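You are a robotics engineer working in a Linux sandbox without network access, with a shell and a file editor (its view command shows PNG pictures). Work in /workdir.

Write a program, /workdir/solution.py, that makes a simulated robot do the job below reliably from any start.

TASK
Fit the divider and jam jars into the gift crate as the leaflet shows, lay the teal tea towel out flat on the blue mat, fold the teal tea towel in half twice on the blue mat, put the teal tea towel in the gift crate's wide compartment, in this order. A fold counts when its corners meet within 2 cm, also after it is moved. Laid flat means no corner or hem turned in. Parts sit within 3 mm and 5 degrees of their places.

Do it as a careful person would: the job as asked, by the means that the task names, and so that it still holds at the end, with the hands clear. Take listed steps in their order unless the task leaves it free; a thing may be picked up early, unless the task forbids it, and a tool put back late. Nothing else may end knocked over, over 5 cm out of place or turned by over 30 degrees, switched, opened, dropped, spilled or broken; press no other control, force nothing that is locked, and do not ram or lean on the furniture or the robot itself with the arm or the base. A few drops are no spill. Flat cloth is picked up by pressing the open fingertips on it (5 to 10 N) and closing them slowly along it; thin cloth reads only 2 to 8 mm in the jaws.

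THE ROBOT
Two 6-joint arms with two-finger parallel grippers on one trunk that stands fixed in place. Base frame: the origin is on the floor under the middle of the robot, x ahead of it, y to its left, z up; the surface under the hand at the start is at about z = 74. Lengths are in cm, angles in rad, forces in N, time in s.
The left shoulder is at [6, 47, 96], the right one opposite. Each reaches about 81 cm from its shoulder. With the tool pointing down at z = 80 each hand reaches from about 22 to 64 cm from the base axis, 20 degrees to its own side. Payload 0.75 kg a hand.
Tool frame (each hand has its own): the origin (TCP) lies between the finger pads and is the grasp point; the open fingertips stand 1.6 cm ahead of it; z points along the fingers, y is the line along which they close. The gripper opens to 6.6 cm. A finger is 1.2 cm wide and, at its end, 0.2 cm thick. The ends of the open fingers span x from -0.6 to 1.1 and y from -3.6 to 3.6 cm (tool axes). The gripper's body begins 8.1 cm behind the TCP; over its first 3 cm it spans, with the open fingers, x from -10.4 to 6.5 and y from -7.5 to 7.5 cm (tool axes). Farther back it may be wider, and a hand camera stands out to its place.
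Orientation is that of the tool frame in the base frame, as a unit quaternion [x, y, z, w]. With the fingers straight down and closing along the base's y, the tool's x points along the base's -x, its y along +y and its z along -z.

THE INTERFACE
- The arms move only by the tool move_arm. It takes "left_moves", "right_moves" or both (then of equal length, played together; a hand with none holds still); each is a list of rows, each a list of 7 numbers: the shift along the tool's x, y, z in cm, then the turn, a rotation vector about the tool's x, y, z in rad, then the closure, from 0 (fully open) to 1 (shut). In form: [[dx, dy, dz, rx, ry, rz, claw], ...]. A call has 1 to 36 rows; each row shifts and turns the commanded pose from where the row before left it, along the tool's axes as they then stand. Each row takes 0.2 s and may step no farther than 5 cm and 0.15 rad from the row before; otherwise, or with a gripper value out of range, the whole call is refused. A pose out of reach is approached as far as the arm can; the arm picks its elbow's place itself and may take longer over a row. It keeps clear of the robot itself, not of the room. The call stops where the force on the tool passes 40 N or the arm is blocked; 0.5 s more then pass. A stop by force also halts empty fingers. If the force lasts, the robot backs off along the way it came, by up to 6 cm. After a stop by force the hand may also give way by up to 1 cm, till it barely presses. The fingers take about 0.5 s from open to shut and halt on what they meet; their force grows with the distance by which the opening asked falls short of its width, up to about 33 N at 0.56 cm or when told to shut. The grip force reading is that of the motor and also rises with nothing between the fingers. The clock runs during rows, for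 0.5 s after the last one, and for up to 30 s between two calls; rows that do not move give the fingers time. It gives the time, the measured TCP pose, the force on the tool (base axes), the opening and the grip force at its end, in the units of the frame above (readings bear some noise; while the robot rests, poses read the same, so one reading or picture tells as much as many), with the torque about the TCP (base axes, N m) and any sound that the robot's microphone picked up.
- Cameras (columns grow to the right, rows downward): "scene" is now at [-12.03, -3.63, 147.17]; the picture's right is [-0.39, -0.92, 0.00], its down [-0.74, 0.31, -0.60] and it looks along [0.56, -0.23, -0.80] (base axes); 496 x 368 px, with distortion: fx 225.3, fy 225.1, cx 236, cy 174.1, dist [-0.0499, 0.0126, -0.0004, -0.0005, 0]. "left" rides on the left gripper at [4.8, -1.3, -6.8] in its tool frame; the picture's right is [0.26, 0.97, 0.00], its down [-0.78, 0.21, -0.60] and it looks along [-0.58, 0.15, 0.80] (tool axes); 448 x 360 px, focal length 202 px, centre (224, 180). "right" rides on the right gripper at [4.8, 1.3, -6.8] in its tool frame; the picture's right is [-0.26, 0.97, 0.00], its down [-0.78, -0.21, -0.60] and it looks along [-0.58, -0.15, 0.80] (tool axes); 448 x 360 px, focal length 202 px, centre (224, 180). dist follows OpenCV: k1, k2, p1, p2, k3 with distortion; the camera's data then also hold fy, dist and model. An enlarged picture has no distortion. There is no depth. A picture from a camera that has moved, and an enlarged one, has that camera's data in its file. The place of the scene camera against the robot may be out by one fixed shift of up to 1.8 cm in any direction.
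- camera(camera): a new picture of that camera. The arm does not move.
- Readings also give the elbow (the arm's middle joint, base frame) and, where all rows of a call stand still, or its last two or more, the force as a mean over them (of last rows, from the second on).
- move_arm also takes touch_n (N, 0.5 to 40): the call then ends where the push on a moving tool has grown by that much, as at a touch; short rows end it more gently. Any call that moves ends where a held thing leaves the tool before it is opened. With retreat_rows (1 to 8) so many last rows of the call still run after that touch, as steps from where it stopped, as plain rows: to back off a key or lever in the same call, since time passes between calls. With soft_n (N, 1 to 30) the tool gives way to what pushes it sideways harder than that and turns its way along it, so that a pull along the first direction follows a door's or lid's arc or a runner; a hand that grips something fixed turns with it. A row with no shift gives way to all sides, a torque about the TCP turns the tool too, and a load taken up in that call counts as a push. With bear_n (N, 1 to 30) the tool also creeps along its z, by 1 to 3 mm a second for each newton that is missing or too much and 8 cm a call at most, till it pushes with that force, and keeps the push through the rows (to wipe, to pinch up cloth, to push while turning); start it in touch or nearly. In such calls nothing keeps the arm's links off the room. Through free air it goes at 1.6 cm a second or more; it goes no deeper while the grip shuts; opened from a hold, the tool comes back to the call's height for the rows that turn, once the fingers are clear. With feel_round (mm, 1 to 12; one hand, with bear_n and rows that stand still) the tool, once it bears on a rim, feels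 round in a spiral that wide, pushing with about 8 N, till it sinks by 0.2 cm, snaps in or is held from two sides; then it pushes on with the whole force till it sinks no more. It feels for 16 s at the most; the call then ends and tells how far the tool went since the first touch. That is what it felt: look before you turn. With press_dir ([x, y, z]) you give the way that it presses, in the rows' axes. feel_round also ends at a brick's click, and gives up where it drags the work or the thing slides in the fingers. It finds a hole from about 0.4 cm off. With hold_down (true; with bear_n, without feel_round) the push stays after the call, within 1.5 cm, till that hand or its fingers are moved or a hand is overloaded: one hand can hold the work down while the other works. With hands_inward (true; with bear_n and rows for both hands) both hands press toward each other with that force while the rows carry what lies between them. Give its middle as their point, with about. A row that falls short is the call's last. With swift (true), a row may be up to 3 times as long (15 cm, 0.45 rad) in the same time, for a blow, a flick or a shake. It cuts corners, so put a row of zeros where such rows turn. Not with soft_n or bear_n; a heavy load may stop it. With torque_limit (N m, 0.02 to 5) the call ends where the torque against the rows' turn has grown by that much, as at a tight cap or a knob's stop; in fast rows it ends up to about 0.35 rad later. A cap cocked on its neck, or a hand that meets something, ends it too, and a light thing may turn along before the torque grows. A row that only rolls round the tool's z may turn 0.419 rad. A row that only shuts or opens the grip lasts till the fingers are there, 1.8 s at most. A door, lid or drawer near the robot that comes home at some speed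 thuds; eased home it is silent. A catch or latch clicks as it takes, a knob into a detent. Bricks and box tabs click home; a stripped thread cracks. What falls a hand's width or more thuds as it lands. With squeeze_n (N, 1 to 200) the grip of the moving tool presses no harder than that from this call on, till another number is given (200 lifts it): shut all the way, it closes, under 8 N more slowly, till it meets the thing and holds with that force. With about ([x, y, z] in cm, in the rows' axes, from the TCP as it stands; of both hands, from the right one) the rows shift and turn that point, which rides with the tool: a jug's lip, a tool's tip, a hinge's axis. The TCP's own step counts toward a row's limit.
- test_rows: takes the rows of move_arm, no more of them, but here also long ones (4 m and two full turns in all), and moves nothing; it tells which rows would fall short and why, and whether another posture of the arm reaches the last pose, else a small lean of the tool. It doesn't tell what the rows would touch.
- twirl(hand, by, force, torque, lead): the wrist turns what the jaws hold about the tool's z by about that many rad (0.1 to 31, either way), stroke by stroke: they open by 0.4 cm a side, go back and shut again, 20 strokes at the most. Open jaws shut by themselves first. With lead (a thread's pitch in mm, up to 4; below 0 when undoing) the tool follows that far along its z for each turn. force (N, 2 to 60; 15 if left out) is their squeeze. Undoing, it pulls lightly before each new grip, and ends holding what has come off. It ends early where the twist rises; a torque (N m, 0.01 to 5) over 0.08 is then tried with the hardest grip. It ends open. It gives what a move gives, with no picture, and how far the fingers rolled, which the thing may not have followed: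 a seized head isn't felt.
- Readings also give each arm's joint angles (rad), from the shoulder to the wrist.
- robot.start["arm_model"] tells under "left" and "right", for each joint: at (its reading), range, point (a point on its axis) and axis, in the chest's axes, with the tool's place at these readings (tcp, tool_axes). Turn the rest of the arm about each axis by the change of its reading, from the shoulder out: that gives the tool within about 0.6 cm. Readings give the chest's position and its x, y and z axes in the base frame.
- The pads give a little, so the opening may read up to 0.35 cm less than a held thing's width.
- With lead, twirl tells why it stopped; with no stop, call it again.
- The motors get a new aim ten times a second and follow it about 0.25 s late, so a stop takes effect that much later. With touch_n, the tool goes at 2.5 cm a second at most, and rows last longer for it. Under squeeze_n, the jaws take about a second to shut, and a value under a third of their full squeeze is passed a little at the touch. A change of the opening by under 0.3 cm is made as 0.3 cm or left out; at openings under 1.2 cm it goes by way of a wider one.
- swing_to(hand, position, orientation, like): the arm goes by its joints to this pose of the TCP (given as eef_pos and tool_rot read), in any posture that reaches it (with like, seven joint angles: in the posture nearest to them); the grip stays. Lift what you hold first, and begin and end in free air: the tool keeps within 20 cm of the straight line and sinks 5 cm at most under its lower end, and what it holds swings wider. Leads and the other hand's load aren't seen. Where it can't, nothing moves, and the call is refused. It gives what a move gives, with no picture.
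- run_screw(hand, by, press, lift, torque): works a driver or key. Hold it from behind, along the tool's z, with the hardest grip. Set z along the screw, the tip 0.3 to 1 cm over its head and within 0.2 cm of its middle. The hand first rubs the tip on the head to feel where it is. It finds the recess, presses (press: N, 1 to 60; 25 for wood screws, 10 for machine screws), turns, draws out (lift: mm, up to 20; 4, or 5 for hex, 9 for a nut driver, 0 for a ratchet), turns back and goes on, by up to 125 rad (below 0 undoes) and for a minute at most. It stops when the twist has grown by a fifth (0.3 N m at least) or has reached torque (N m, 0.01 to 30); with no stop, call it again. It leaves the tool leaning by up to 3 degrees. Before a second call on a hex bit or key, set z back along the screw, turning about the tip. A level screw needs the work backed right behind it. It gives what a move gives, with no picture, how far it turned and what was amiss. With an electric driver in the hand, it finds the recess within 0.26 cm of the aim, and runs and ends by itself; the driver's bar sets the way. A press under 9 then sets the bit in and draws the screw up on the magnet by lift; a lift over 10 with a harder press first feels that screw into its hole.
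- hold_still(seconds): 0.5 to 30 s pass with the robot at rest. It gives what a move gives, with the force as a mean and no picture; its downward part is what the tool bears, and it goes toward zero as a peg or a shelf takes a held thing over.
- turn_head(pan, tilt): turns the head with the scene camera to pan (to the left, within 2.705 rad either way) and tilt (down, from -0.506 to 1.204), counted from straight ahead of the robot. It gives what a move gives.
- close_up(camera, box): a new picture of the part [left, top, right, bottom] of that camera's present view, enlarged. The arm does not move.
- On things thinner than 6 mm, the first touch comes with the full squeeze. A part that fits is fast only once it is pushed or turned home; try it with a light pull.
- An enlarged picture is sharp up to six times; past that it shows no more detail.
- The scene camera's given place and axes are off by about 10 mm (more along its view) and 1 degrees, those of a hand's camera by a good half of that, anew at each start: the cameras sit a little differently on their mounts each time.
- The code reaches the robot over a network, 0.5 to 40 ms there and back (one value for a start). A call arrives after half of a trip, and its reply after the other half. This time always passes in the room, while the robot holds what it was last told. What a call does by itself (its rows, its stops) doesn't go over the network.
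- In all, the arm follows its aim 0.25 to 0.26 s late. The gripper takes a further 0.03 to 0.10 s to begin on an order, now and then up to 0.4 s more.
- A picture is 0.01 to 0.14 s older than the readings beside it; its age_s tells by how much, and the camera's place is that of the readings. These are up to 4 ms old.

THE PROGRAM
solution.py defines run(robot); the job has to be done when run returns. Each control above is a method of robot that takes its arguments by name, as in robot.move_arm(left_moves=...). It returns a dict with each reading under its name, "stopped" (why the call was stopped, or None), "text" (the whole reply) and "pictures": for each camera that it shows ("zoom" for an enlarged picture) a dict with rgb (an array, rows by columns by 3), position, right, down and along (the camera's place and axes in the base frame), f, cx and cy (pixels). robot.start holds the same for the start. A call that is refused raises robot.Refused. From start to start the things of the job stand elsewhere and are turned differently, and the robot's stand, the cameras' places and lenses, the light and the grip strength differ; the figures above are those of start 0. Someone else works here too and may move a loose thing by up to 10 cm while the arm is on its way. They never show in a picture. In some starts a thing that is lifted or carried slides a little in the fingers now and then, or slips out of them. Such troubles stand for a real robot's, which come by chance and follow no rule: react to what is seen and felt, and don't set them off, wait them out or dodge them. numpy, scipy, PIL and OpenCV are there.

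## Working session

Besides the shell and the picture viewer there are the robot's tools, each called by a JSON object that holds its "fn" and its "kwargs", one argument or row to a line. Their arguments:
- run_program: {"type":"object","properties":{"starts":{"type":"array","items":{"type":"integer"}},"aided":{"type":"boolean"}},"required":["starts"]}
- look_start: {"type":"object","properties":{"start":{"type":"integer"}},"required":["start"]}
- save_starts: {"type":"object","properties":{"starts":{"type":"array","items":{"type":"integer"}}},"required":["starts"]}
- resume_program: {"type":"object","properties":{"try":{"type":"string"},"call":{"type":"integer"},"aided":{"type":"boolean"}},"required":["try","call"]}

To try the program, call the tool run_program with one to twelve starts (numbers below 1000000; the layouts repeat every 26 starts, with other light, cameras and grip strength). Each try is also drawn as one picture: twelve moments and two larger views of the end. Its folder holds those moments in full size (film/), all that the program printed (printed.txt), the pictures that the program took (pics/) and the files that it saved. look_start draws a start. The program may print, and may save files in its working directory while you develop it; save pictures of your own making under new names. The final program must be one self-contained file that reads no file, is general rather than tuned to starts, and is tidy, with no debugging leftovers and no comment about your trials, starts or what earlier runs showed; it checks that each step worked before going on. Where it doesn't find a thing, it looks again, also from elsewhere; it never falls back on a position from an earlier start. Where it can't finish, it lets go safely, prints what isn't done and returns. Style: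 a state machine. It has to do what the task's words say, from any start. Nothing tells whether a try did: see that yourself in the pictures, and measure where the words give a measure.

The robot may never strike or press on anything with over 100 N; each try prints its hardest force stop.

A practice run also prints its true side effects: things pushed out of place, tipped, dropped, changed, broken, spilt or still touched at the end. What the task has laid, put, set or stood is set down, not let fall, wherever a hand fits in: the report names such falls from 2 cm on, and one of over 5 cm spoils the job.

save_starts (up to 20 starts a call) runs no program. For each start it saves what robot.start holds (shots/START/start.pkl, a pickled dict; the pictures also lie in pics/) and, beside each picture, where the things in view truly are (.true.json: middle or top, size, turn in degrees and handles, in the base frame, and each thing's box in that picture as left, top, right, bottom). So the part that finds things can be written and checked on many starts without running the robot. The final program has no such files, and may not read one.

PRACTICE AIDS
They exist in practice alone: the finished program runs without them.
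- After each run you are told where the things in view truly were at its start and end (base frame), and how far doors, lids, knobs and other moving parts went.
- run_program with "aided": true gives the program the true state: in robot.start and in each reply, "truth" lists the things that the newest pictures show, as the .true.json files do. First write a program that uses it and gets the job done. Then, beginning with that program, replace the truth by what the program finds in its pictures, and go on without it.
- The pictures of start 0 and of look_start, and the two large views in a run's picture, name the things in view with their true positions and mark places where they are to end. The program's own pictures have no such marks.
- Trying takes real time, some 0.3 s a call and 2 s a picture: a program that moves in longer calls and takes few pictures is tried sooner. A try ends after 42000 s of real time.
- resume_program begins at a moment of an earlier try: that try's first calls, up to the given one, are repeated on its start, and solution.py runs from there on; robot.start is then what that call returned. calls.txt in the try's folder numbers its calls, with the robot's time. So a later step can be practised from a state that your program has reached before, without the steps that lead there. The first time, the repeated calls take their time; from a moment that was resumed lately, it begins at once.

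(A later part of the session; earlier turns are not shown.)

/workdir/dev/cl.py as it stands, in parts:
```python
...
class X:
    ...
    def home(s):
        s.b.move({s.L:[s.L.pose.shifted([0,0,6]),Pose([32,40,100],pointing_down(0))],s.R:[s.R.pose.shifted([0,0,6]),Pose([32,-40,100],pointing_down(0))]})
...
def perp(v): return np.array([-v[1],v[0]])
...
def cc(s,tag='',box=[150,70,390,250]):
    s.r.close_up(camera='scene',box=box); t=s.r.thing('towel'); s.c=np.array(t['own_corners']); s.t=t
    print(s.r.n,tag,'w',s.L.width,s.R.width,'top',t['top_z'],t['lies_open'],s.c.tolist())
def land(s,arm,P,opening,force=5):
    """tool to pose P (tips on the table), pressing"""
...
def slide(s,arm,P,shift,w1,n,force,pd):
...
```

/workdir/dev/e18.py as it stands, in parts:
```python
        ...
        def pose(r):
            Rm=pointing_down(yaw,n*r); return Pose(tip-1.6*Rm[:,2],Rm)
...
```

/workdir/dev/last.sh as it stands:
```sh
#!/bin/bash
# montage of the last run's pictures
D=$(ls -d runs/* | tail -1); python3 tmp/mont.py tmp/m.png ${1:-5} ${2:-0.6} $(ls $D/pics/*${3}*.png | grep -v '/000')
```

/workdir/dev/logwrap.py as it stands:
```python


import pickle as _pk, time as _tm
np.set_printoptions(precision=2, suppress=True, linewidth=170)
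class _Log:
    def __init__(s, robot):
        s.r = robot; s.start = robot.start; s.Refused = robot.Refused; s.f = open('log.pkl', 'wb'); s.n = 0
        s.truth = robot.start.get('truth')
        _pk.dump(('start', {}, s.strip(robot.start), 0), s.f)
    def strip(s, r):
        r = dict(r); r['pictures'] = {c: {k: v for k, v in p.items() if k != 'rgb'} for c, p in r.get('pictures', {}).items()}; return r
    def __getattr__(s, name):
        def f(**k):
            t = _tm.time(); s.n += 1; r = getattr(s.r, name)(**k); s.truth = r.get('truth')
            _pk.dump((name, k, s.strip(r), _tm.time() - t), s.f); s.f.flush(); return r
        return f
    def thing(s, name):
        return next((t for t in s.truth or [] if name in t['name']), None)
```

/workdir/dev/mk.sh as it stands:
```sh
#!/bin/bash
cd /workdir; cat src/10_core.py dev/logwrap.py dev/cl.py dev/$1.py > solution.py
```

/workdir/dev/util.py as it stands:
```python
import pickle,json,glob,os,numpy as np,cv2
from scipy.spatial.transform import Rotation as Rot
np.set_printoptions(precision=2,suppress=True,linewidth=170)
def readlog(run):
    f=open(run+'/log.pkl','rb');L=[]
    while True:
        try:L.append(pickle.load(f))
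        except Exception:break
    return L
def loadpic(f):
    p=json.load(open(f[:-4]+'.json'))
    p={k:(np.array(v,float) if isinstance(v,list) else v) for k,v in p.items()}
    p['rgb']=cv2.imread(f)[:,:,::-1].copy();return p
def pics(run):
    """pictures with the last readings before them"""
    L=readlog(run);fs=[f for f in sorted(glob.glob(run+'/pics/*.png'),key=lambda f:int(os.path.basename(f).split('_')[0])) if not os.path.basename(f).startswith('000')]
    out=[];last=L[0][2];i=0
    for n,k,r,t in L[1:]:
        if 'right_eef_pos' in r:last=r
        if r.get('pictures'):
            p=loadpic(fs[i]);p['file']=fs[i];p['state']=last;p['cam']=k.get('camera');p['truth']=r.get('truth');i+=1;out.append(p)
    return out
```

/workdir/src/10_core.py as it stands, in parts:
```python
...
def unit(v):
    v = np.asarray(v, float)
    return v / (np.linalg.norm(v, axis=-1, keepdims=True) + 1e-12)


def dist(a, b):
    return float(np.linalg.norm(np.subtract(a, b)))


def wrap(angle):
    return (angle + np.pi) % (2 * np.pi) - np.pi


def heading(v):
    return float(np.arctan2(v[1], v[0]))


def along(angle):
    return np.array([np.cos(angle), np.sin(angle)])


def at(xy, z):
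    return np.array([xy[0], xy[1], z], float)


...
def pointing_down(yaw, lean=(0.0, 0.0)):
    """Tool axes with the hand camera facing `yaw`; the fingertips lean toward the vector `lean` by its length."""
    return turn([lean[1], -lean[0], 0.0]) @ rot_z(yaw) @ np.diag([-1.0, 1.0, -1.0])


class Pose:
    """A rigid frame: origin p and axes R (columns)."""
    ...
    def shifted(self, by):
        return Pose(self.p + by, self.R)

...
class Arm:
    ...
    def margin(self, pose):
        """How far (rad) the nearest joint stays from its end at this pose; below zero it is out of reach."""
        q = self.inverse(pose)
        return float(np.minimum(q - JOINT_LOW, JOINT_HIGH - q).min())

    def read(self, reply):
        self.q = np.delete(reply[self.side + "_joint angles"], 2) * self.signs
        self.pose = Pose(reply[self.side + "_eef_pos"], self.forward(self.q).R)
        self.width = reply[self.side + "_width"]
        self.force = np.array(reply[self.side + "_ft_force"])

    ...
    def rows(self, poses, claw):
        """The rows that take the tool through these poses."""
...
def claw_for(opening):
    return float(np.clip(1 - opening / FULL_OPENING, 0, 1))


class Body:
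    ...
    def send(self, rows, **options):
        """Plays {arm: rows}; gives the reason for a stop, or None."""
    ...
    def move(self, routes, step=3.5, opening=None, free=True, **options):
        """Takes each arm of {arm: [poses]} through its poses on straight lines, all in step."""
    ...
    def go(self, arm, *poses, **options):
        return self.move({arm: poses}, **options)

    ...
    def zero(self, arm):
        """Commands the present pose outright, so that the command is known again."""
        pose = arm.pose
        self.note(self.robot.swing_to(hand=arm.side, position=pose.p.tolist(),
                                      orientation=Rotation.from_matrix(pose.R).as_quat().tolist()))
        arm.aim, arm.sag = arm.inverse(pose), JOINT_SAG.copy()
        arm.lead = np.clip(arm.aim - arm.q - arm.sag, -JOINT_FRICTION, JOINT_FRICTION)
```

```bash
cd /workdir; ls runs; cat dev/e21.py; cat runs/027_start0/printed.txt | cut -c1-260; cat tmp/mont.py
```

```text
002_start1
004_start0
005_start0
006_start0
007_start1
007_start2
008_start1
009_start0
010_start0
011_start0
012_start0
013_start0
014_start0
015_start0
016_start0
017_start0
018_start0
019_start0
020_start0
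021_start0
022_start0
023_start0
024_start0
025_start0
026_start0
027_start0
OFF=7.0
def run(robot):
    x=X(robot); b=x.b; L,R=b.arms
    for a in b.arms: b.zero(a)
    B=[190,120,310,210]; W=[170,40,350,210]
    cc(x,box=B)
    c=x.c[:,:2]; u=unit(c[0]+c[1]-c[2]-c[3]); n=-perp(u); e=(c[2]+c[3])/2+OFF*n
    P=gather(x,R,e+1.2*u,heading(u),force=8)
    b.go(R,P.shifted([0,0,3]),step=1); cc(x,'held',B)
    G=lambda xy,z,yaw=np.pi: level(R,xy,yaw).shifted([0,0,z])
    b.go(R,G(e,10,1.6),G([44,-12],30,1.6),G([50,-12],46,2.4),G([54,-12],47),step=2); cc(x,'up',W)
    b.go(R,G([53,-12],43),G([50,-12],39),G([30,-12],23),step=1.5); cc(x,'half',W)
    c=x.c[:,:2]; u=unit(c[0]+c[1]-np.array([60,-24+2*OFF])); n=-perp(u); t=(c[0]+c[1])/2+OFF*n-1.2*u; print(t,u); yaw=heading(-u)
    b.go(R,G(t-21*u,20,yaw),G(t-10*u,12,yaw),G(t-3*u,5,yaw),step=1.5); cc(x,'over',B)
    b.go(R,G(t,1,yaw),step=1); cc(x,'down',B); x.r.camera(camera='right')
    b.grip([R],6.6,count=6); x.r.camera(camera='right'); b.go(R,G(t,8,yaw)); x.home(); cc(x,'rel',B)
3  w 3.96 4.03 top 75.7 0.51 [[32.9, 27.7, 74.7], [34.7, 28.1, 74.6], [36.5, -17.1, 74.3], [36.5, -17.6, 74.1]]
   stop 11 d): the held thing left the tool; the comm
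11 held w 3.96 0.97 top 77.8 0.48 [[32.7, 27.1, 74.6], [34.5, 27.6, 74.6], [39.5, -17.6, 74.6], [38.7, -17.8, 74.1]]
13 up w 3.96 0.29 top 114.4 0.18 [[35.0, -5.6, 74.5], [35.9, -11.6, 74.4], [46.8, -19.8, 108.5], [46.8, -12.3, 90.9]]
15 half w 3.96 0.29 top 100.5 0.18 [[35.0, -5.6, 74.4], [35.8, -11.6, 74.3], [34.7, -8.7, 94.4], [43.1, -2.9, 79.5]]
[ 30.52 -13.76] [ 0.83 -0.55]
17 over w 3.96 0.29 top 80.9 0.29 [[34.7, -5.5, 74.1], [35.0, -11.3, 74.3], [30.5, -12.6, 74.5], [26.9, 2.8, 76.4]]
19 down w 3.96 0.29 top 78.9 0.28 [[34.7, -5.5, 74.1], [34.8, -11.2, 74.3], [30.3, -11.9, 74.3], [27.0, 2.6, 76.2]]
25 rel w 3.96 6.59 top 78.5 0.28 [[34.7, -5.5, 74.1], [34.9, -11.2, 74.3], [30.6, -11.8, 74.5], [26.9, 2.8, 76.2]]
import sys,cv2,numpy as np
# mont.py out cols scale files...
out,cols,sc=sys.argv[1],int(sys.argv[2]),float(sys.argv[3])
ims=[cv2.imread(f) for f in sys.argv[4:]]
ims=[cv2.resize(i,None,fx=sc,fy=sc,interpolation=cv2.INTER_CUBIC if sc>1 else cv2.INTER_AREA) for i in ims]
h=max(i.shape[0] for i in ims);w=max(i.shape[1] for i in ims)
rows=(len(ims)+cols-1)//cols
M=np.zeros((rows*h,cols*w,3),np.uint8)
for k,(i,f) in enumerate(zip(ims,sys.argv[4:])):
    r,c=divmod(k,cols);M[r*h:r*h+i.shape[0],c*w:c*w+i.shape[1]]=i
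    cv2.putText(M,f.split('/')[-1][:-4],(c*w+2,r*h+12),0,0.4,(0,0,0),2);cv2.putText(M,f.split('/')[-1][:-4],(c*w+2,r*h+12),0,0.4,(0,255,255),1)
cv2.imwrite(out,M)
```

View /workdir/start0/pics/000_scene.png

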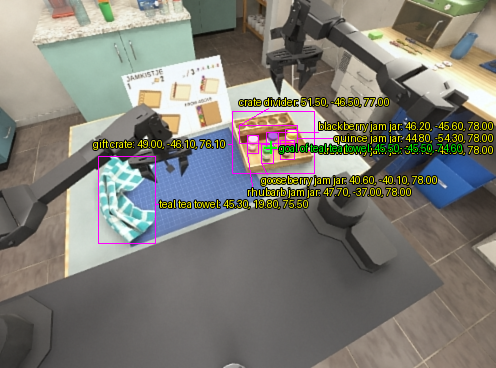

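```bash
cd /workdir; cat >> dev/cl.py <<'EOF'

def tool(arm,tip,yaw,level=True,extra=(0,0)):
    tip=np.array(tip,float); f=along(yaw); r=unit((tip-arm.shoulder)[:2]); dr=f*np.sign(f@r) if level else r
    for l in np.arange(0,.75,.02):
        Rm=pointing_down(yaw,dr*l+np.array(extra)); P=Pose(tip-1.6*Rm[:,2],Rm)
        if arm.margin(P)>.05: return P
    print('unreachable',arm.side,tip,yaw); return P
def tipof(arm): return arm.pose([0,0,1.6])
def cpinch(s,arm,C,d,yaw,w=5,inset=.8,force=6,keep=1,n=14):
    """outer finger `inset` from corner C along d; inner finger stays"""
    P=tool(arm,at(C+d*(inset+w/2),74.2),yaw); pd=land(s,arm,P,w,force)
    slide(s,arm,P,d*w/2*keep,0,n,force,pd)
    Q=P.shifted(at(d*w/2*keep,0)); s.b.go(arm,Q.shifted([0,0,1.5]),step=1); print(' pinch',arm.side,arm.width)
    return C+d*(inset+w/2+w/2*keep)
def pair(s,keys,span,ya,step=2.5):
    """keys: (x,y,h,angle of the line R->L); ya: tool yaws relative to that line"""
    ro={a:[tool(a,at(np.array([x,y])+sg*span/2*along(t),74.2+h),t+ya[a],level=h<3) for x,y,h,t in keys] for a,sg in((s.L,1),(s.R,-1))}
    st=s.b.move(ro,step=step)
    if st: print('STOP',st[:100])
def release(s,outs,w=5,n=8,up=5):
    b=s.b; rows={}
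    for a,o in outs.items():
        r=a.rows([a.pose.shifted(at(o,0)*w/2*k/n) for k in range(1,n+1)],1)
        for k,row in enumerate(r): row[6]=claw_for(w*(k+1)/len(r))
        a.claw=r[-1][6]; rows[a]=r
    b.send(rows)
    b.move({a:[a.pose.shifted(at(o*.5,1.5)),a.pose.shifted(at(o*.5,up))] for a,o in outs.items()},step=1)
EOF
cat > dev/e22.py <<'EOF'
def run(robot):
    x=X(robot); b=x.b; L,R=b.arms
    for a in b.arms: b.zero(a)
    B=[170,90,330,210]; W=[150,20,370,220]
    cc(x,box=B); c=x.c[:,:2]
    e=unit(c[0]-c[1]); m=-perp(e); t=heading(e)
    dL,dR=unit(m-e),unit(m+e); ya={L:-np.pi/4,R:np.pi/4}
    pl=cpinch(x,L,c[0],dL,t+ya[L]); pr=cpinch(x,R,c[1],dR,t+ya[R]); cc(x,'held',B)
    mid=(pl+pr)/2; span=dist(pl,pr); print(span); H=np.pi/2
    pair(x,[(*(mid+3*m),10,t),(40,0,25,.5),(36,-2,36,1.1),(32,-3,43,H)],span,ya); cc(x,'hang',W)
    pair(x,[(30,-3,42,H),(33,-3,40,H),(37,-3,37,H),(54,-3,20,H)],span,ya,step=1.5); cc(x,'half',W)
    c=x.c[:,:2]; e=unit(c[3]-c[2]); m=-perp(e); t=heading(e); g=(c[2]+c[3])/2+4.1*m
    pair(x,[(*(g+16*m),17,t),(*(g+7*m),11,t),(*(g+2*m),5,t),(*g,1.5,t)],span,ya,step=1.5); cc(x,'over',B)
    pair(x,[(*g,.4,t)],span,ya,step=1)
    x.r.camera(camera='left'); x.r.camera(camera='right')
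    release(x,{L:unit(e-m),R:unit(-e-m)}); x.r.camera(camera='left'); x.r.camera(camera='right'); x.home(); cc(x,'rel',B)
EOF
dev/mk.sh e22
```

```text
(no output)
```

{"fn": "resume_program", "kwargs": {
  "try": "runs/011_start0",
  "call": 75,
  "aided": true
}}

```text
start 0: the program ran to its end; ended at 173 s after 41 calls; force stops 0; side effects: none; picture: runs/028_start0/film.png
truly, at the start (base frame, cm): crate divider middle [51.5, -46.5, 77.0], turned 170.0 degrees; strawberry jam jar middle [39.1, -49.0, 78.0], turned 170.0 degrees; quince jam jar middle [44.8, -54.3, 78.0], turned 170.0 degrees; gooseberry jam jar middle [40.6, -40.1, 78.0], turned 170.0 degrees; rhubarb jam jar middle [47.7, -37.0, 78.0], turned 170.0 degrees; blackberry jam jar middle [46.2, -45.6, 78.0], turned 170.0 degrees; teal tea towel middle [45.3, 19.8, 75.5], its own corners [[56.1, 5.2, 74.1], [66.2, 19.0, 74.1], [25.9, 18.1, 74.1], [34.6, 8.8, 74.1]], 37% lying open; blue mat top [45.0, -7.0, 74.0], turned -90.0 degrees; gift crate's wide compartment top [45.5, -45.5, 74.6], turned 170.0 degrees; gift crate middle [49.0, -46.1, 76.1], turned 170.0 degrees
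truly, at the end (base frame, cm): crate divider middle [51.5, -46.5, 77.0], turned 170.0 degrees; strawberry jam jar middle [39.1, -49.0, 78.0], turned 170.0 degrees; quince jam jar middle [44.8, -54.3, 78.0], turned 170.0 degrees; gooseberry jam jar middle [40.6, -40.1, 78.0], turned 170.0 degrees; rhubarb jam jar middle [47.7, -37.0, 78.0], turned 170.0 degrees; blackberry jam jar middle [46.2, -45.6, 78.0], turned 170.0 degrees; teal tea towel middle [38.7, -24.2, 76.5], its own corners [[36.3, -19.1, 74.8], [30.0, -31.6, 74.1], [32.3, -19.4, 75.3], [50.7, -15.7, 74.1]], 24% lying open; blue mat top [45.0, -7.0, 74.0], turned -90.0 degrees; gift crate's wide compartment top [45.5, -45.5, 74.6], turned 170.0 degrees; gift crate middle [49.0, -46.1, 76.1], turned 170.0 degrees
3  w 4.03 3.96 top 75.4 0.98 [[61.3, 15.4, 74.6], [28.1, 14.5, 74.1], [31.8, -30.2, 74.1], [64.8, -28.2, 74.1]]
 pinch left 0.0
 pinch right 0.14
25 held w 0.0 0.14 top 76.2 0.97 [[61.2, 15.1, 76.2], [30.0, 13.7, 74.1], [30.8, -29.0, 74.1], [63.8, -28.2, 74.1]]
25.009757893122107
27 hang w 0.0 0.14 top 116.9 0.2 [[27.5, -19.3, 83.3], [30.3, -21.2, 112.8], [29.6, -20.9, 78.1], [51.0, -14.9, 74.1]]
29 half w 0.0 0.14 top 94.4 0.21 [[36.4, -20.2, 76.8], [53.4, -18.5, 90.2], [32.2, -20.7, 74.8], [50.7, -15.7, 74.1]]
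unreachable left [ 58.77 -34.34  91.2 ] -0.5214344397717436
unreachable left [ 56.42 -25.65  85.2 ] -0.5214344397717436
unreachable left [ 55.11 -20.83  79.2 ] -0.5214344397717436
unreachable left [ 54.59 -18.9   75.7 ] -0.5214344397717436
32 over w 0.0 0.14 top 86.6 0.23 [[36.1, -19.5, 74.9], [33.5, -28.7, 82.4], [32.3, -19.6, 75.4], [50.7, -15.7, 74.1]]
unreachable left [ 54.59 -18.9   74.6 ] -0.5214344397717436
41 rel w 5.04 5.0 top 81.5 0.24 [[36.3, -19.1, 74.8], [30.0, -31.6, 74.1], [32.3, -19.4, 75.3], [50.7, -15.7, 74.1]]
```

```bash
cd /workdir; dev/last.sh 3 0.8 zoom; ls runs/028_start0/pics
```

```text
092_zoom.json
092_zoom.png
095_zoom.json
095_zoom.png
122_zoom.json
122_zoom.png
124_zoom.json
124_zoom.png
127_zoom.json
127_zoom.png
131_zoom.json
131_zoom.png
133_left.json
133_left.png
134_right.json
134_right.png
137_left.json
137_left.png
138_right.json
138_right.png
141_zoom.json
141_zoom.png
```

View /workdir/tmp/m.png

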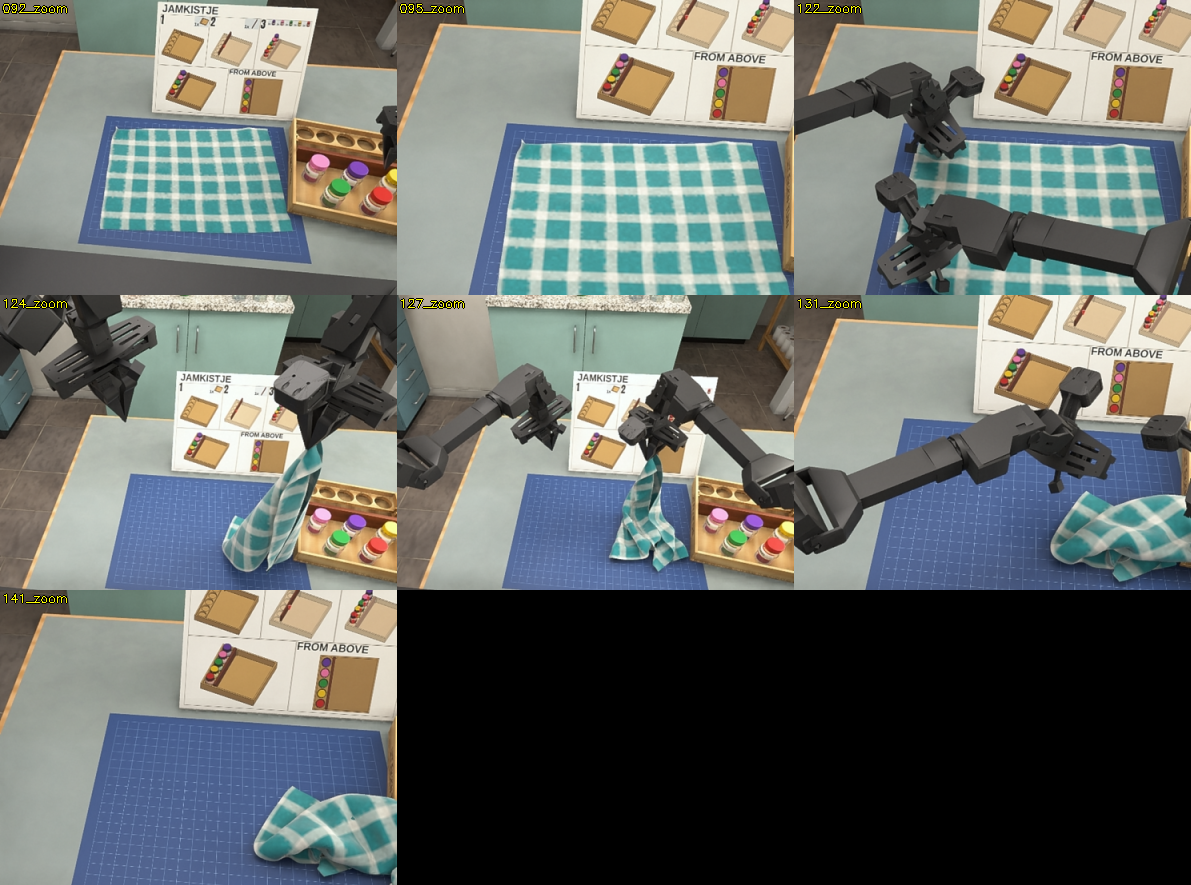

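```bash
cd /workdir; cat > dev/e23.py <<'EOF'
def run(robot):
    x=X(robot); b=x.b; L,R=b.arms
    for a in b.arms: b.zero(a)
    B=[160,100,330,230]
    def T():
        x.r.close_up(camera='scene',box=B); return np.array(x.r.thing('towel')['own_corners'])
    for k,(w,inset,keep,force) in enumerate([(5,1.6,1,6),(5,1.6,0,6),(4,1.6,1,6),(3,1.6,1,6),(6.6,1.6,1,6),(4,2.4,1,6),(4,1.6,1,3)]):
        for i,a in ((0,L),(2,R)):
            c=T(); C=c[i,:2]; d=unit(unit(c[(i+1)%4,:2]-C)+unit(c[i-1,:2]-C)); yaw=heading(perp(d))
            if np.cos(yaw-heading(C-a.shoulder[:2]))<0: yaw=wrap(yaw+np.pi)
            p=cpinch(x,a,C,d,yaw,w,inset,force,keep); c1=T(); x.r.close_up(camera=a.side,box=[104,30,344,222])
            b.go(a,tool(a,at(p,74.5),yaw),step=1)
            release(x,{a:-d*keep},w); c2=T(); x.r.close_up(camera=a.side,box=[104,30,344,222])
            print((w,inset,keep,force),i,'held',c1[i]-at(p,74),'after',c2[i]-c[i],'opp',c2[i-2]-c[i-2])
EOF
dev/mk.sh e23
```

```text
(no output)
```

{"fn": "resume_program", "kwargs": {
  "try": "runs/011_start0",
  "call": 75,
  "aided": true
}}

```text
start 0: the program ran to its end; ended at 355 s after 227 calls; force stops 0; side effects: none; picture: runs/029_start0/film.png
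truly, at the start (base frame, cm): crate divider middle [51.5, -46.5, 77.0], turned 170.0 degrees; strawberry jam jar middle [39.1, -49.0, 78.0], turned 170.0 degrees; quince jam jar middle [44.8, -54.3, 78.0], turned 170.0 degrees; gooseberry jam jar middle [40.6, -40.1, 78.0], turned 170.0 degrees; rhubarb jam jar middle [47.7, -37.0, 78.0], turned 170.0 degrees; blackberry jam jar middle [46.2, -45.6, 78.0], turned 170.0 degrees; teal tea towel middle [45.3, 19.8, 75.5], its own corners [[56.1, 5.2, 74.1], [66.2, 19.0, 74.1], [25.9, 18.1, 74.1], [34.6, 8.8, 74.1]], 37% lying open; blue mat top [45.0, -7.0, 74.0], turned -90.0 degrees; gift crate's wide compartment top [45.5, -45.5, 74.6], turned 170.0 degrees; gift crate middle [49.0, -46.1, 76.1], turned 170.0 degrees
truly, at the end (base frame, cm): crate divider middle [51.5, -46.5, 77.0], turned 170.0 degrees; strawberry jam jar middle [39.1, -49.0, 78.0], turned 170.0 degrees; quince jam jar middle [44.8, -54.3, 78.0], turned 170.0 degrees; gooseberry jam jar middle [40.6, -40.1, 78.0], turned 170.0 degrees; rhubarb jam jar middle [47.7, -37.0, 78.0], turned 170.0 degrees; blackberry jam jar middle [46.2, -45.6, 78.0], turned 170.0 degrees; teal tea towel middle [46.9, -6.7, 74.2], its own corners [[62.2, 15.8, 74.6], [31.5, 16.1, 74.1], [31.4, -28.4, 74.7], [62.9, -29.4, 74.1]], 96% lying open; blue mat top [45.0, -7.0, 74.0], turned -90.0 degrees; gift crate middle [49.0, -46.1, 76.1], turned 170.0 degrees; jam gift leaflet middle [78.0, -15.4, 87.3], turned -90.0 degrees
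 pinch left 0.0
(5, 1.6, 1, 6) 0 held [5.01 4.71 1.1 ] after [ 0.8  0.5 -0.1] opp [0.  0.1 0. ]
 pinch right 0.22
(5, 1.6, 1, 6) 2 held [-0.26 -0.55  0.9 ] after [0.6 0.3 0.6] opp [0. 0. 0.]
 pinch left 0.0
(5, 1.6, 0, 6) 0 held [3.66 3.73 0.7 ] after [0.9 0.7 0.2] opp [-0.1  1.5  0.2]
 pinch right 0.22
(5, 1.6, 0, 6) 2 held [-1.94 -1.76  0.4 ] after [-0.2 -0.7  0. ] opp [-0.1 -1.1 -0.2]
 pinch left 0.18
(4, 1.6, 1, 6) 0 held [4.42 3.9  0.7 ] after [ 0.3 -0.2  0.2] opp [-0.9  0.4  0.2]
 pinch right 0.22
(4, 1.6, 1, 6) 2 held [-0.37 -2.35  0.1 ] after [ 0.5 -0.3 -0.7] opp [0. 0. 0.]
 pinch left 0.0
(3, 1.6, 1, 6) 0 held [3.97 2.54 0.8 ] after [-1.   0.2 -0.1] opp [-0.1  0.   0. ]
 pinch right 0.0
(3, 1.6, 1, 6) 2 held [-3.95 -2.85  0.1 ] after [-0.7  0.4 -0.3] opp [0. 0. 0.]
 pinch left 0.0
(6.6, 1.6, 1, 6) 0 held [8.16 5.43 0.6 ] after [-0.8  0.4  0.1] opp [ 0.  -0.1  0. ]
 pinch right 0.29
(6.6, 1.6, 1, 6) 2 held [-0.22 -0.58  0.3 ] after [3.7 3.8 0. ] opp [ 0.3 -0.1  0. ]
 pinch left 0.0
(4, 2.4, 1, 6) 0 held [3.07 4.78 0.5 ] after [-0.1 -0.1 -0.1] opp [0. 0. 0.]
 pinch right 0.0
(4, 2.4, 1, 6) 2 held [-8.81 -7.93  0.3 ] after [-4.1 -3.6  0.2] opp [0.1 0.  0. ]
 pinch left 0.0
(4, 1.6, 1, 3) 0 held [3.72 3.8  0.7 ] after [0.5 0.1 0. ] opp [0. 0. 0.]
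 pinch right 0.22
(4, 1.6, 1, 3) 2 held [-1.85 -0.97  0.1 ] after [0.9 0.  0.4] opp [0. 0. 0.]
```

```bash
cd /workdir; D=runs/029_start0; python3 - <<'EOF'
import sys; sys.path.insert(0,'dev')
from util import *
import subprocess
ps=[p for p in pics('runs/029_start0') if p['cam'] in('left','right')]
print(len(ps))
subprocess.run(['python3','tmp/mont.py','tmp/m.png','8','0.36']+[p['file'] for p in ps])
EOF
ls $D/pics | head -8
```

```text
28
093_zoom.json
093_zoom.png
096_zoom.json
096_zoom.png
111_zoom.json
111_zoom.png
112_zoom.json
112_zoom.png
```

View /workdir/tmp/m.png

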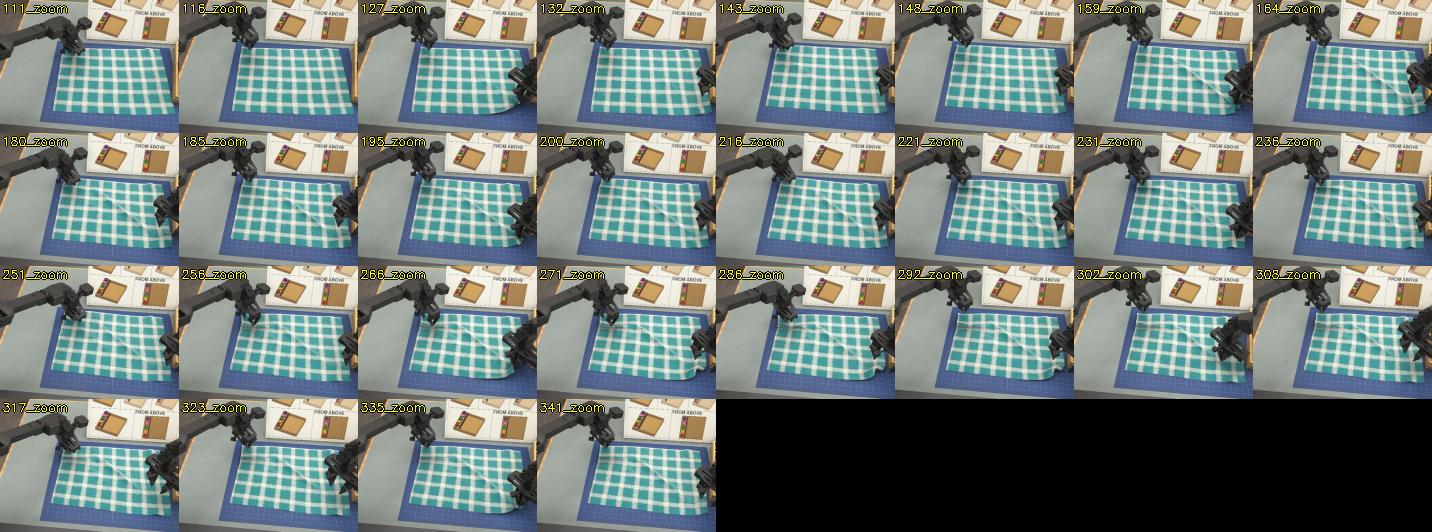

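```bash
cd /workdir; python3 - <<'EOF'
import re
s=open('dev/util.py').read()
s=s.replace("out=[];last=L[0][2];i=0","out=[];last=L[0][2];i=len(fs)-sum(1 for l in L[1:] if l[2].get('pictures'))")
open('dev/util.py','w').write(s)
EOF
cat > dev/m.py <<'EOF'
import sys,subprocess,glob; sys.path.insert(0,'/workdir/dev')
from util import *
# m.py cams cols scale [run] [a b]
cams=sys.argv[1].split(','); run=sys.argv[4] if len(sys.argv)>4 and sys.argv[4]!='-' else sorted(glob.glob('/workdir/runs/*'))[-1]
ps=[p for p in pics(run) if p['cam'] in cams or 'all' in cams]
if len(sys.argv)>5: ps=ps[slice(*[int(v) if v else None for v in sys.argv[5].split(':')])]
subprocess.run(['python3','/workdir/tmp/mont.py','/workdir/tmp/m.png',sys.argv[2],sys.argv[3]]+[p['file'] for p in ps])
EOF
python3 dev/m.py left,right 8 0.36
```

```text
(no output)
```

View /workdir/tmp/m.png

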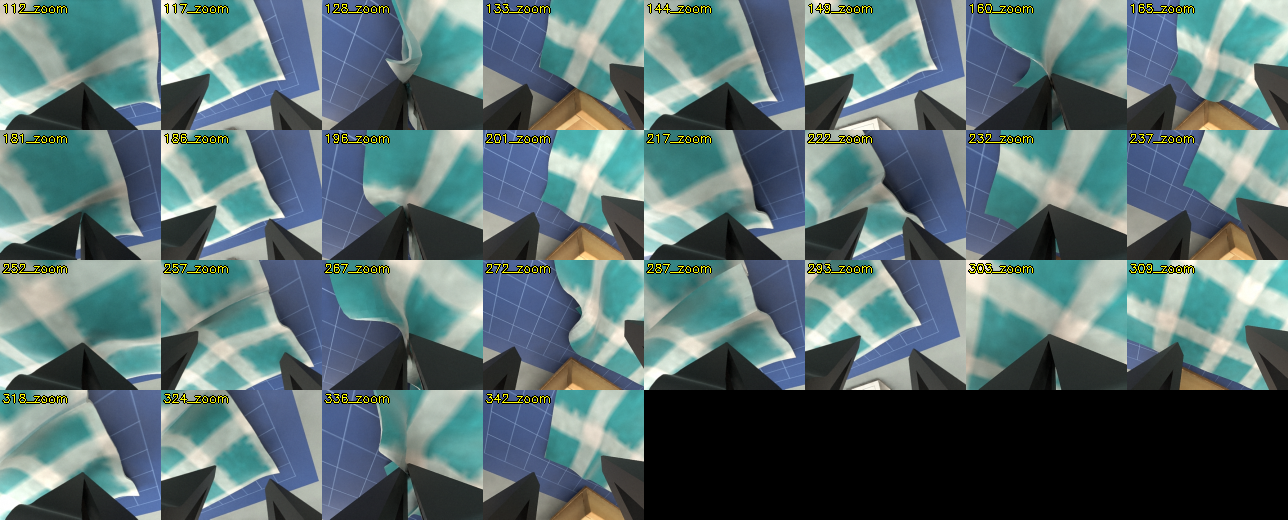

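```bash
cd /workdir; cat >> dev/cl.py <<'EOF'
def cpinch(s,arm,C,d,yaw,w=5,inset=1.4,force=5,travel=None,roll=.1,n=14,lift=1.5):
    """outer finger lands `inset` from C along d and travels inward while the jaws shut"""
    travel=w if travel is None else travel
    G=C+d*(inset+travel); Q=tool(arm,at(G,74.2),yaw,extra=d*roll)
    yo=Q.R[:,1]*np.sign(Q.R[:,1]@at(d,0))
    P=Q.shifted(at(-d*travel,0)+yo*w/2); pd=land(s,arm,P,w,force); z0=arm.pose.p[2]-P.p[2]
    slide(s,arm,P,(Q.p-P.p)[:2],0,n,force,pd); z1=arm.pose.p[2]-Q.p[2]
    s.b.go(arm,Q.shifted([0,0,lift]),step=1); print(' pinch',arm.side,arm.width,round(z0,2),round(z1,2),end=' ')
    return G
EOF
cat > dev/e23.py <<'EOF'
def run(robot):
    x=X(robot); b=x.b; L,R=b.arms
    for a in b.arms: b.zero(a)
    B=[160,100,330,230]
    def T():
        x.r.close_up(camera='scene',box=B); return np.array(x.r.thing('towel')['own_corners'])
    for k,(w,inset,roll,force) in enumerate([(5,1.4,.1,5),(4,1.4,.1,5),(3,1.4,.1,5),(4,1.4,.2,5),(4,1.4,.05,5),(4,.4,.1,5),(4,2.4,.1,5),(4,1.4,.1,2)]):
        for i,a in ((0,L),(2,R)):
            c=T(); C=c[i,:2]; d=unit(unit(c[(i+1)%4,:2]-C)+unit(c[i-1,:2]-C)); yaw=heading(perp(d))
            if np.cos(yaw-heading(C-a.shoulder[:2]))<0: yaw=wrap(yaw+np.pi)
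            p=cpinch(x,a,C,d,yaw,w,inset,force,roll=roll); c1=T(); x.r.close_up(camera=a.side,box=[104,30,344,222])
            b.go(a,tool(a,at(p,74.5),yaw),step=1)
            release(x,{a:-d},w); c2=T(); x.r.close_up(camera=a.side,box=[104,30,344,222])
            print((w,inset,roll,force),i,'held',c1[i]-at(p,74),'after',c2[i]-c[i],'opp',c2[i-2]-c[i-2])
EOF
dev/mk.sh e23
```

```text
(no output)
```

{"fn": "resume_program", "kwargs": {
  "try": "runs/011_start0",
  "call": 75,
  "aided": true
}}

```text
start 0: the program ran to its end; ended at 404 s after 276 calls; force stops 0; side effects: none; picture: runs/030_start0/film.png
truly, at the start (base frame, cm): crate divider middle [51.5, -46.5, 77.0], turned 170.0 degrees; strawberry jam jar middle [39.1, -49.0, 78.0], turned 170.0 degrees; quince jam jar middle [44.8, -54.3, 78.0], turned 170.0 degrees; gooseberry jam jar middle [40.6, -40.1, 78.0], turned 170.0 degrees; rhubarb jam jar middle [47.7, -37.0, 78.0], turned 170.0 degrees; blackberry jam jar middle [46.2, -45.6, 78.0], turned 170.0 degrees; teal tea towel middle [45.3, 19.8, 75.5], its own corners [[56.1, 5.2, 74.1], [66.2, 19.0, 74.1], [25.9, 18.1, 74.1], [34.6, 8.8, 74.1]], 37% lying open; blue mat top [45.0, -7.0, 74.0], turned -90.0 degrees; gift crate's wide compartment top [45.5, -45.5, 74.6], turned 170.0 degrees; gift crate middle [49.0, -46.1, 76.1], turned 170.0 degrees
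truly, at the end (base frame, cm): crate divider middle [51.3, -47.0, 77.0], turned 171.0 degrees; strawberry jam jar middle [39.0, -49.6, 78.0], turned 171.0 degrees; quince jam jar middle [44.7, -54.9, 78.0], turned 171.0 degrees; gooseberry jam jar middle [40.3, -40.7, 78.0], turned 171.0 degrees; rhubarb jam jar middle [47.4, -37.4, 78.0], turned 171.0 degrees; blackberry jam jar middle [46.1, -46.2, 78.0], turned 171.0 degrees; teal tea towel middle [46.4, -6.0, 74.3], its own corners [[52.6, 17.2, 74.9], [29.8, 14.9, 74.1], [38.4, -28.3, 74.4], [65.8, -25.8, 74.1]], 86% lying open; blue mat top [45.0, -7.0, 74.0], turned -90.0 degrees; gift crate's wide compartment top [45.3, -46.1, 74.6], turned 171.0 degrees; gift crate middle [48.8, -46.6, 76.1], turned 171.0 degrees; jam gift leaflet middle [78.0, -15.4, 87.3], turned -90.0 degrees
 pinch left 0.0 1.92 0.26 (5, 1.4, 0.1, 5) 0 held [1.48 1.36 1.6 ] after [-1.8  0.4  0.1] opp [0. 0. 0.]
 pinch right 0.22 -0.01 0.04 (5, 1.4, 0.1, 5) 2 held [-2.   -0.73  0.1 ] after [1.7 0.6 0. ] opp [0. 0. 0.]
 pinch left 0.0 5.05 1.03 (4, 1.4, 0.1, 5) 0 held [4.91 3.21 0.7 ] after [-3.7  1.6  0. ] opp [-0.1 -0.2  0. ]
 pinch right 0.18 -0.03 0.04 (4, 1.4, 0.1, 5) 2 held [-2.21 -0.79  0.2 ] after [0.9 0.2 0.3] opp [0. 0. 0.]
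 pinch left 0.0 2.95 0.12 (3, 1.4, 0.1, 5) 0 held [2.7  3.65 0.7 ] after [0.3 0.1 0. ] opp [0. 0. 0.]
 pinch right 0.0 0.01 0.01 (3, 1.4, 0.1, 5) 2 held [-1.95 -2.13  0.1 ] after [ 0.4 -0.1 -0.3] opp [0. 0. 0.]
 pinch left 0.0 0.07 0.1 (4, 1.4, 0.2, 5) 0 held [1.69 1.25 0.1 ] after [-1.8 -1.6 -0.3] opp [0. 0. 0.]
 pinch right 0.0 0.07 0.16 (4, 1.4, 0.2, 5) 2 held [-1.04 -1.94  0.1 ] after [3.8 2.  0. ] opp [0. 0. 0.]
 pinch left 0.25 1.66 0.01 (4, 1.4, 0.05, 5) 0 held [1.7  2.55 0.7 ] after [0.3 1.2 0.2] opp [-1.7 -0.4  0. ]
 pinch right 0.22 0.15 0.11 (4, 1.4, 0.05, 5) 2 held [-0.54 -2.57  0.1 ] after [ 0.7 -0.2  0. ] opp [0. 0. 0.]
 pinch left 0.0 0.65 0.07 (4, 0.4, 0.1, 5) 0 held [1.98 1.06 1.1 ] after [-0.9 -0.9  0. ] opp [0. 0. 0.]
 pinch right 0.18 1.44 0.14 (4, 0.4, 0.1, 5) 2 held [-0.56 -1.93  0.1 ] after [0.2 0.  0. ] opp [0. 0. 0.]
 pinch left 0.22 2.02 0.12 (4, 2.4, 0.1, 5) 0 held [2.28 3.77 1.2 ] after [0.5 1.4 0. ] opp [-0.2 -0.2  0. ]
 pinch right 0.18 0.05 0.16 (4, 2.4, 0.1, 5) 2 held [-1.64 -3.45  0.1 ] after [-0.2 -0.4  0. ] opp [0. 0. 0.]
 pinch left 0.0 1.89 0.07 (4, 1.4, 0.1, 2) 0 held [2.67 2.94 1.1 ] after [-1.8 -0.5  0.3] opp [-0.3 -0.2  0. ]
 pinch right 0.25 0.71 0.14 (4, 1.4, 0.1, 2) 2 held [-1.45 -2.01  1.5 ] after [1.4 0.8 0.3] opp [0.2 0.1 0. ]
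```

```bash
cd /workdir; python3 dev/m.py left,right 8 0.36
```

```text
(no output)
```

View /workdir/tmp/m.png

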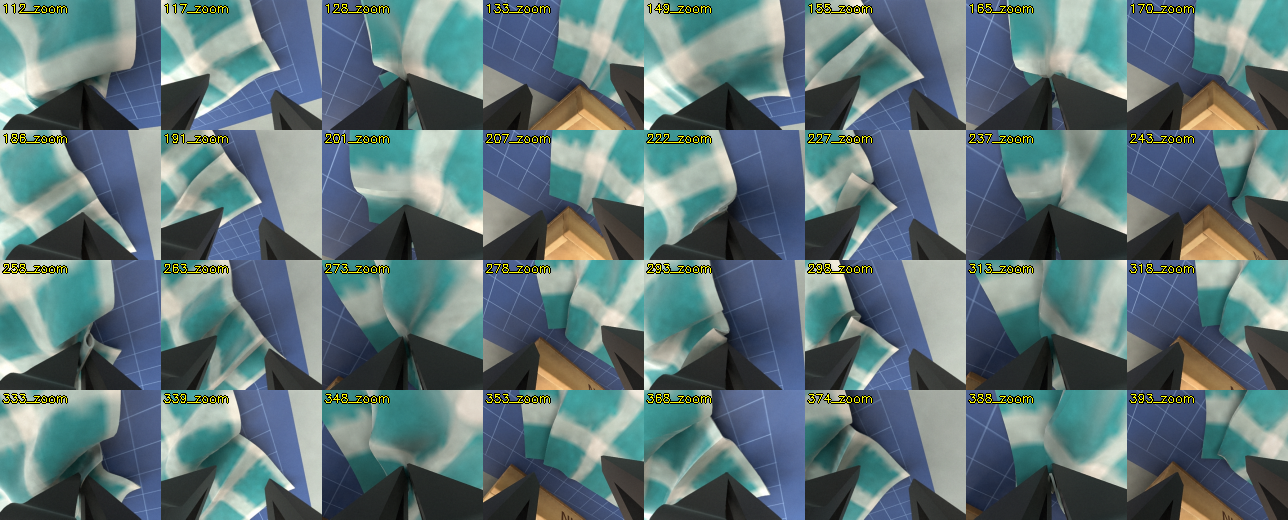

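```bash
cd /workdir; cat dev/showlog.py; python3 - <<'EOF'
import sys; sys.path.insert(0,'dev')
from util import *
L=readlog('runs/030_start0')
for i,(n,k,r,t) in enumerate(L[:60]):
    if n=='move_arm' and 'left_moves' in k:
        print(i,len(k['left_moves']),{a:b for a,b in k.items() if 'moves' not in a and a!='press_dir'},np.array(r['left_eef_pos']),np.array(r['left_ft_force']),r['time_s'],str(r['stopped'])[:150])
EOF
```

```text
import sys
from util import *
L=readlog(sys.argv[1]);a,b=int(sys.argv[2]),int(sys.argv[3])
for i,(n,k,r,t) in enumerate(L):
    if not a<=i<=b: continue
    if n=='move_arm':
        s=''
        for side in('left','right'):
            if side+'_moves' in k: s+=f"{side[0]} n={len(k[side+'_moves'])} {r[side+'_eef_pos']} w={r[side+'_width']} F={r[side+'_ft_force']} "
        ex=[(x,y) for x,y in r.items() if x not in L[0][2] and x!='truth' and 'allow' not in x and 'mean' not in x and 'so far' not in x]
        print(i,r['time_s'],s,{x:y for x,y in k.items() if 'moves' not in x} or '',r['stopped'] or '',ex or '')
    else: print(i,n,k)
4 14 {} [58.15 13.23 77.99] [-15.7  10.7   3.7] 109.4 None
5 2 {} [58.77 12.56 77.56] [-14.3   8.1   3.4] 110.3 None
6 7 {'touch_n': 6} [58.76 12.62 77.83] [-19.1  11.9   1.2] 111.3 stopped in row 2 (left hand): the force on the tool changed by as much as was asked; the commanded pose now lies on the row's line, as far along as th
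7 7 {'touch_n': 6} [58.75 12.44 78.07] [13.9 -8.9  0.6] 112.4 stopped in row 3 (left hand): the force on the tool changed by as much as was asked; the commanded pose now lies on the row's line, as far along as th
8 8 {'touch_n': 6} [58.85 12.44 78.12] [-11.5   7.7  -0.6] 113.3 stopped in row 2 (left hand): the force on the tool changed by as much as was asked; the commanded pose now lies on the row's line, as far along as th
9 8 {'touch_n': 6} [58.9  12.31 78.12] [-3.9  2.7 -0.1] 114.3 stopped in row 2 (left hand): the force on the tool changed by as much as was asked; the commanded pose now lies on the row's line, as far along as th
10 9 {'touch_n': 6} [58.84 12.4  77.93] [-12.8   7.9  -0.4] 115.2 stopped in row 2 (left hand): the force on the tool changed by as much as was asked; the commanded pose now lies on the row's line, as far along as th
11 8 {'touch_n': 6} [59.07 12.51 78.03] [ 4.1 -1.8 -0.3] 116.4 stopped in row 3 (left hand): the force on the tool changed by as much as was asked; the commanded pose now lies on the row's line, as far along as th
12 4 {'bear_n': 5} [59.24 12.42 77.92] [-6.7  3.8  4.3] 117.7 None
13 16 {'bear_n': 5} [58.47 10.61 76.01] [-2.5  3.7  9.3] 121.4 None
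14 3 {} [58.03 10.47 76.04] [ 7.9 -3.1  3. ] 122.5 None
17 2 {} [56.76 10.85 75.93] [ 18.2 -12.5   1.7] 123.5 None
18 8 {} [58.03 12.09 75.98] [-21.1  11.3   9.4] 125.7 None
19 6 {} [57.67 12.9  79.3 ] [ 23.9 -14.6  -6. ] 127.4 None
37 1 {} [56.46 14.05 80.02] [ 0.1  0.5 -6.7] 144.5 None
38 5 {} [58.   12.94 80.45] [-2.6  1.2  4.7] 146.0 None
39 16 {'touch_n': 6} [58.14 12.92 80.82] [-21.5  12.9   0. ] 147.1 stopped in row 3 (left hand): the force on the tool changed by as much as was asked; the commanded pose now lies on the row's line, as far along as th
40 18 {'touch_n': 6} [58.19 13.05 80.37] [-23.5  12.8   1.1] 148.8 stopped in row 4 (left hand): the force on the tool changed by as much as was asked; the commanded pose now lies on the row's line, as far along as th
41 16 {'touch_n': 6} [58.2  13.13 79.89] [-22.2  12.6  -0.1] 150.3 stopped in row 3 (left hand): the force on the tool changed by as much as was asked; the commanded pose now lies on the row's line, as far along as th
42 15 {'touch_n': 6} [58.55 12.99 81.02] [-24.5  14.1   0.2] 151.7 stopped in row 4 (left hand): the force on the tool changed by as much as was asked; the commanded pose now lies on the row's line, as far along as th
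43 19 {'touch_n': 6} [58.66 13.16 80.82] [-15.5   9.4  -1.4] 153.1 stopped in row 4 (left hand): the force on the tool changed by as much as was asked; the commanded pose now lies on the row's line, as far along as th
44 18 {'touch_n': 6} [58.92 13.03 81.58] [14.5 -8.8  1.1] 154.1 stopped in row 2 (left hand): the force on the tool changed by as much as was asked; the commanded pose now lies on the row's line, as far along as th
45 4 {'bear_n': 5} [59.04 12.98 81.03] [ 9.7 -5.2  3. ] 155.4 None
46 16 {'bear_n': 5} [58.07 11.46 76.81] [-7.1  4.1  5.3] 159.1 None
47 3 {} [58.74 10.97 75.96] [15.8 -7.7 17.6] 159.9 None
50 4 {} [56.   12.13 75.86] [ 17.6 -11.3  12.7] 161.2 None
51 8 {} [56.87 13.11 75.9 ] [-1.  -1.9 22.3] 163.4 None
52 6 {} [55.33 14.44 76.67] [ 24.3 -16.4  -6. ] 165.2 None
```

```bash
cd /workdir; python3 - <<'EOF'
import sys; sys.path.insert(0,'dev')
from util import *
np.set_printoptions(precision=3)
L=readlog('runs/030_start0')
print(L[6][2]['stopped']); print(L[13][2]['text'][:1500])
for i in [4,5,6,12,13,14,17,18,19,37,38]:
    n,k,r,t=L[i]; print(i,np.array(r['left_joint angles']),np.sum(k['left_moves'],0), [l for l in r['text'].split('\n') if 'reach' in l or 'short' in l])
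print(L[0][2]['arm_model']['left'])
EOF
```

```text
stopped in row 2 (left hand): the force on the tool changed by as much as was asked; the commanded pose now lies on the row's line, as far along as the tool got
time_s: 121.4
left_eef_pos: [58.47, 10.61, 76.01]
left_tool_rot: [0.353, 0.925, -0.088, 0.112]
left_ft_force: [-2.5, 3.7, 9.3]
left_mean force: [-1.61, 3.77, 9.15]
left_torque: [0.12, 0.15, -0.05]
left_width: 0.0
left_finger_force: 1.8
left_joint angles: [0.567, 1.147, 0.0, 0.684, 0.145, 1.059, -0.218]
left_elbow: [31.09, 31.01, 102.9]
right_eef_pos: [32.04, -40.23, 100.21]
right_tool_rot: [0.002, 1.0, 0.005, 0.007]
right_ft_force: [2.6, 0.3, 2.2]
right_mean force: [3.69, 0.13, 2.15]
right_torque: [0.01, 0.23, 0.01]
right_width: 3.96
right_finger_force: 0.0
right_joint angles: [0.25, -0.286, 0.0, 2.068, 0.007, 1.344, 0.253]
right_elbow: [3.29, -47.7, 126.51]
left joints allow a turn about the tool's z of: [2.793, -3.142]
chest position: [-0.0, 0.02, 96.0]
chest axes: [[1.0, 0.0, 0.0001], [0.0, 1.0, 0.0], [-0.0001, 0.0, 1.0]]
head pan, tilt: [0.098, 0.901]
4 [ 0.529  1.093  0.     0.716  0.154  1.159 -0.253] [-29.888 -14.778  26.031   0.175  -0.16    0.727   3.394] []
5 [ 0.532  1.119  0.     0.682  0.159  1.134 -0.253] [-0.74   0.1    0.519 -0.006 -0.031  0.002  0.485] []
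6 [ 0.532  1.119  0.     0.674  0.154  1.148 -0.248] [ 1.216  0.21   1.953  0.002  0.027 -0.003  1.697] []
12 [ 0.534  1.121  0.     0.668  0.15   1.126 -0.25 ] [0.   0.   0.   0.   0.   0.   0.97] []
13 [ 0.567  1.147  0.     0.684  0.145  1.059 -0.218] [ 0.001 -2.5    0.255  0.     0.     0.    11.076] []
14 [ 0.571  1.124  0.     0.73   0.154  1.033 -0.216] [-0.396 -0.278 -1.476  0.004 -0.01  -0.005  3.   ] []
17 [ 0.613  1.115  0.     0.737  0.023  1.093 -0.127] [ 1.188 -0.34  -0.313 -0.101  0.077  0.009  2.   ] []
18 [ 0.579  1.145  0.     0.672  0.038  1.134 -0.166] [0.375 2.656 1.242 0.007 0.014 0.    4.591] []
19 [ 0.572  1.08   0.     0.688  0.037  1.213 -0.166] [-1.447 -0.119 -6.714  0.003 -0.024 -0.006  1.455] []
37 [ 0.539  1.075  0.     0.67   0.124  1.325 -0.204] [ 0.623  0.11  -3.007  0.094  0.041 -0.016  0.394] []
38 [ 0.539  1.073  0.     0.668  0.138  1.232 -0.206] [-0.757  0.417  2.913 -0.008 -0.055 -0.007  1.97 ] []
{'at': [1.12347, 0.6819, 0.00017, 0.78906, 0.00017, 1.68616, 1.12102], 'range': [[-3.05433, 3.05433], [-1.81514, 1.22173], [0.0, 0.0], [0.03491, 3.10669], [-3.05433, 3.05433], [-1.8326, 2.19911], [-3.05433, 3.05433]], 'point': [[6.0, 47.0, -4.8], [6.0, 47.0, 0.0], [6.0, 47.0, 0.0], [16.18, 25.78, 19.54], [24.79, 7.84, 21.53], [29.09, -1.13, 22.52], [29.02, -0.98, 12.05]], 'axis': [[0.0, 0.0, -1.0], [0.9016, 0.4326, 0.0], [0.0, 0.0, 0.0], [0.9016, 0.4326, 0.0], [-0.4305, 0.8971, -0.0996], [0.9016, 0.4326, -0.0002], [0.0069, -0.014, 0.9999]], 'slides': [False, False, False, False, False, False, False], 'tcp': [28.96, -0.85, 2.55], 'tool_axes': [[-1.0, 0.0016, 0.0062], [0.0017, 0.9999, 0.014], [-0.0061, 0.014, -0.9999]]}
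```

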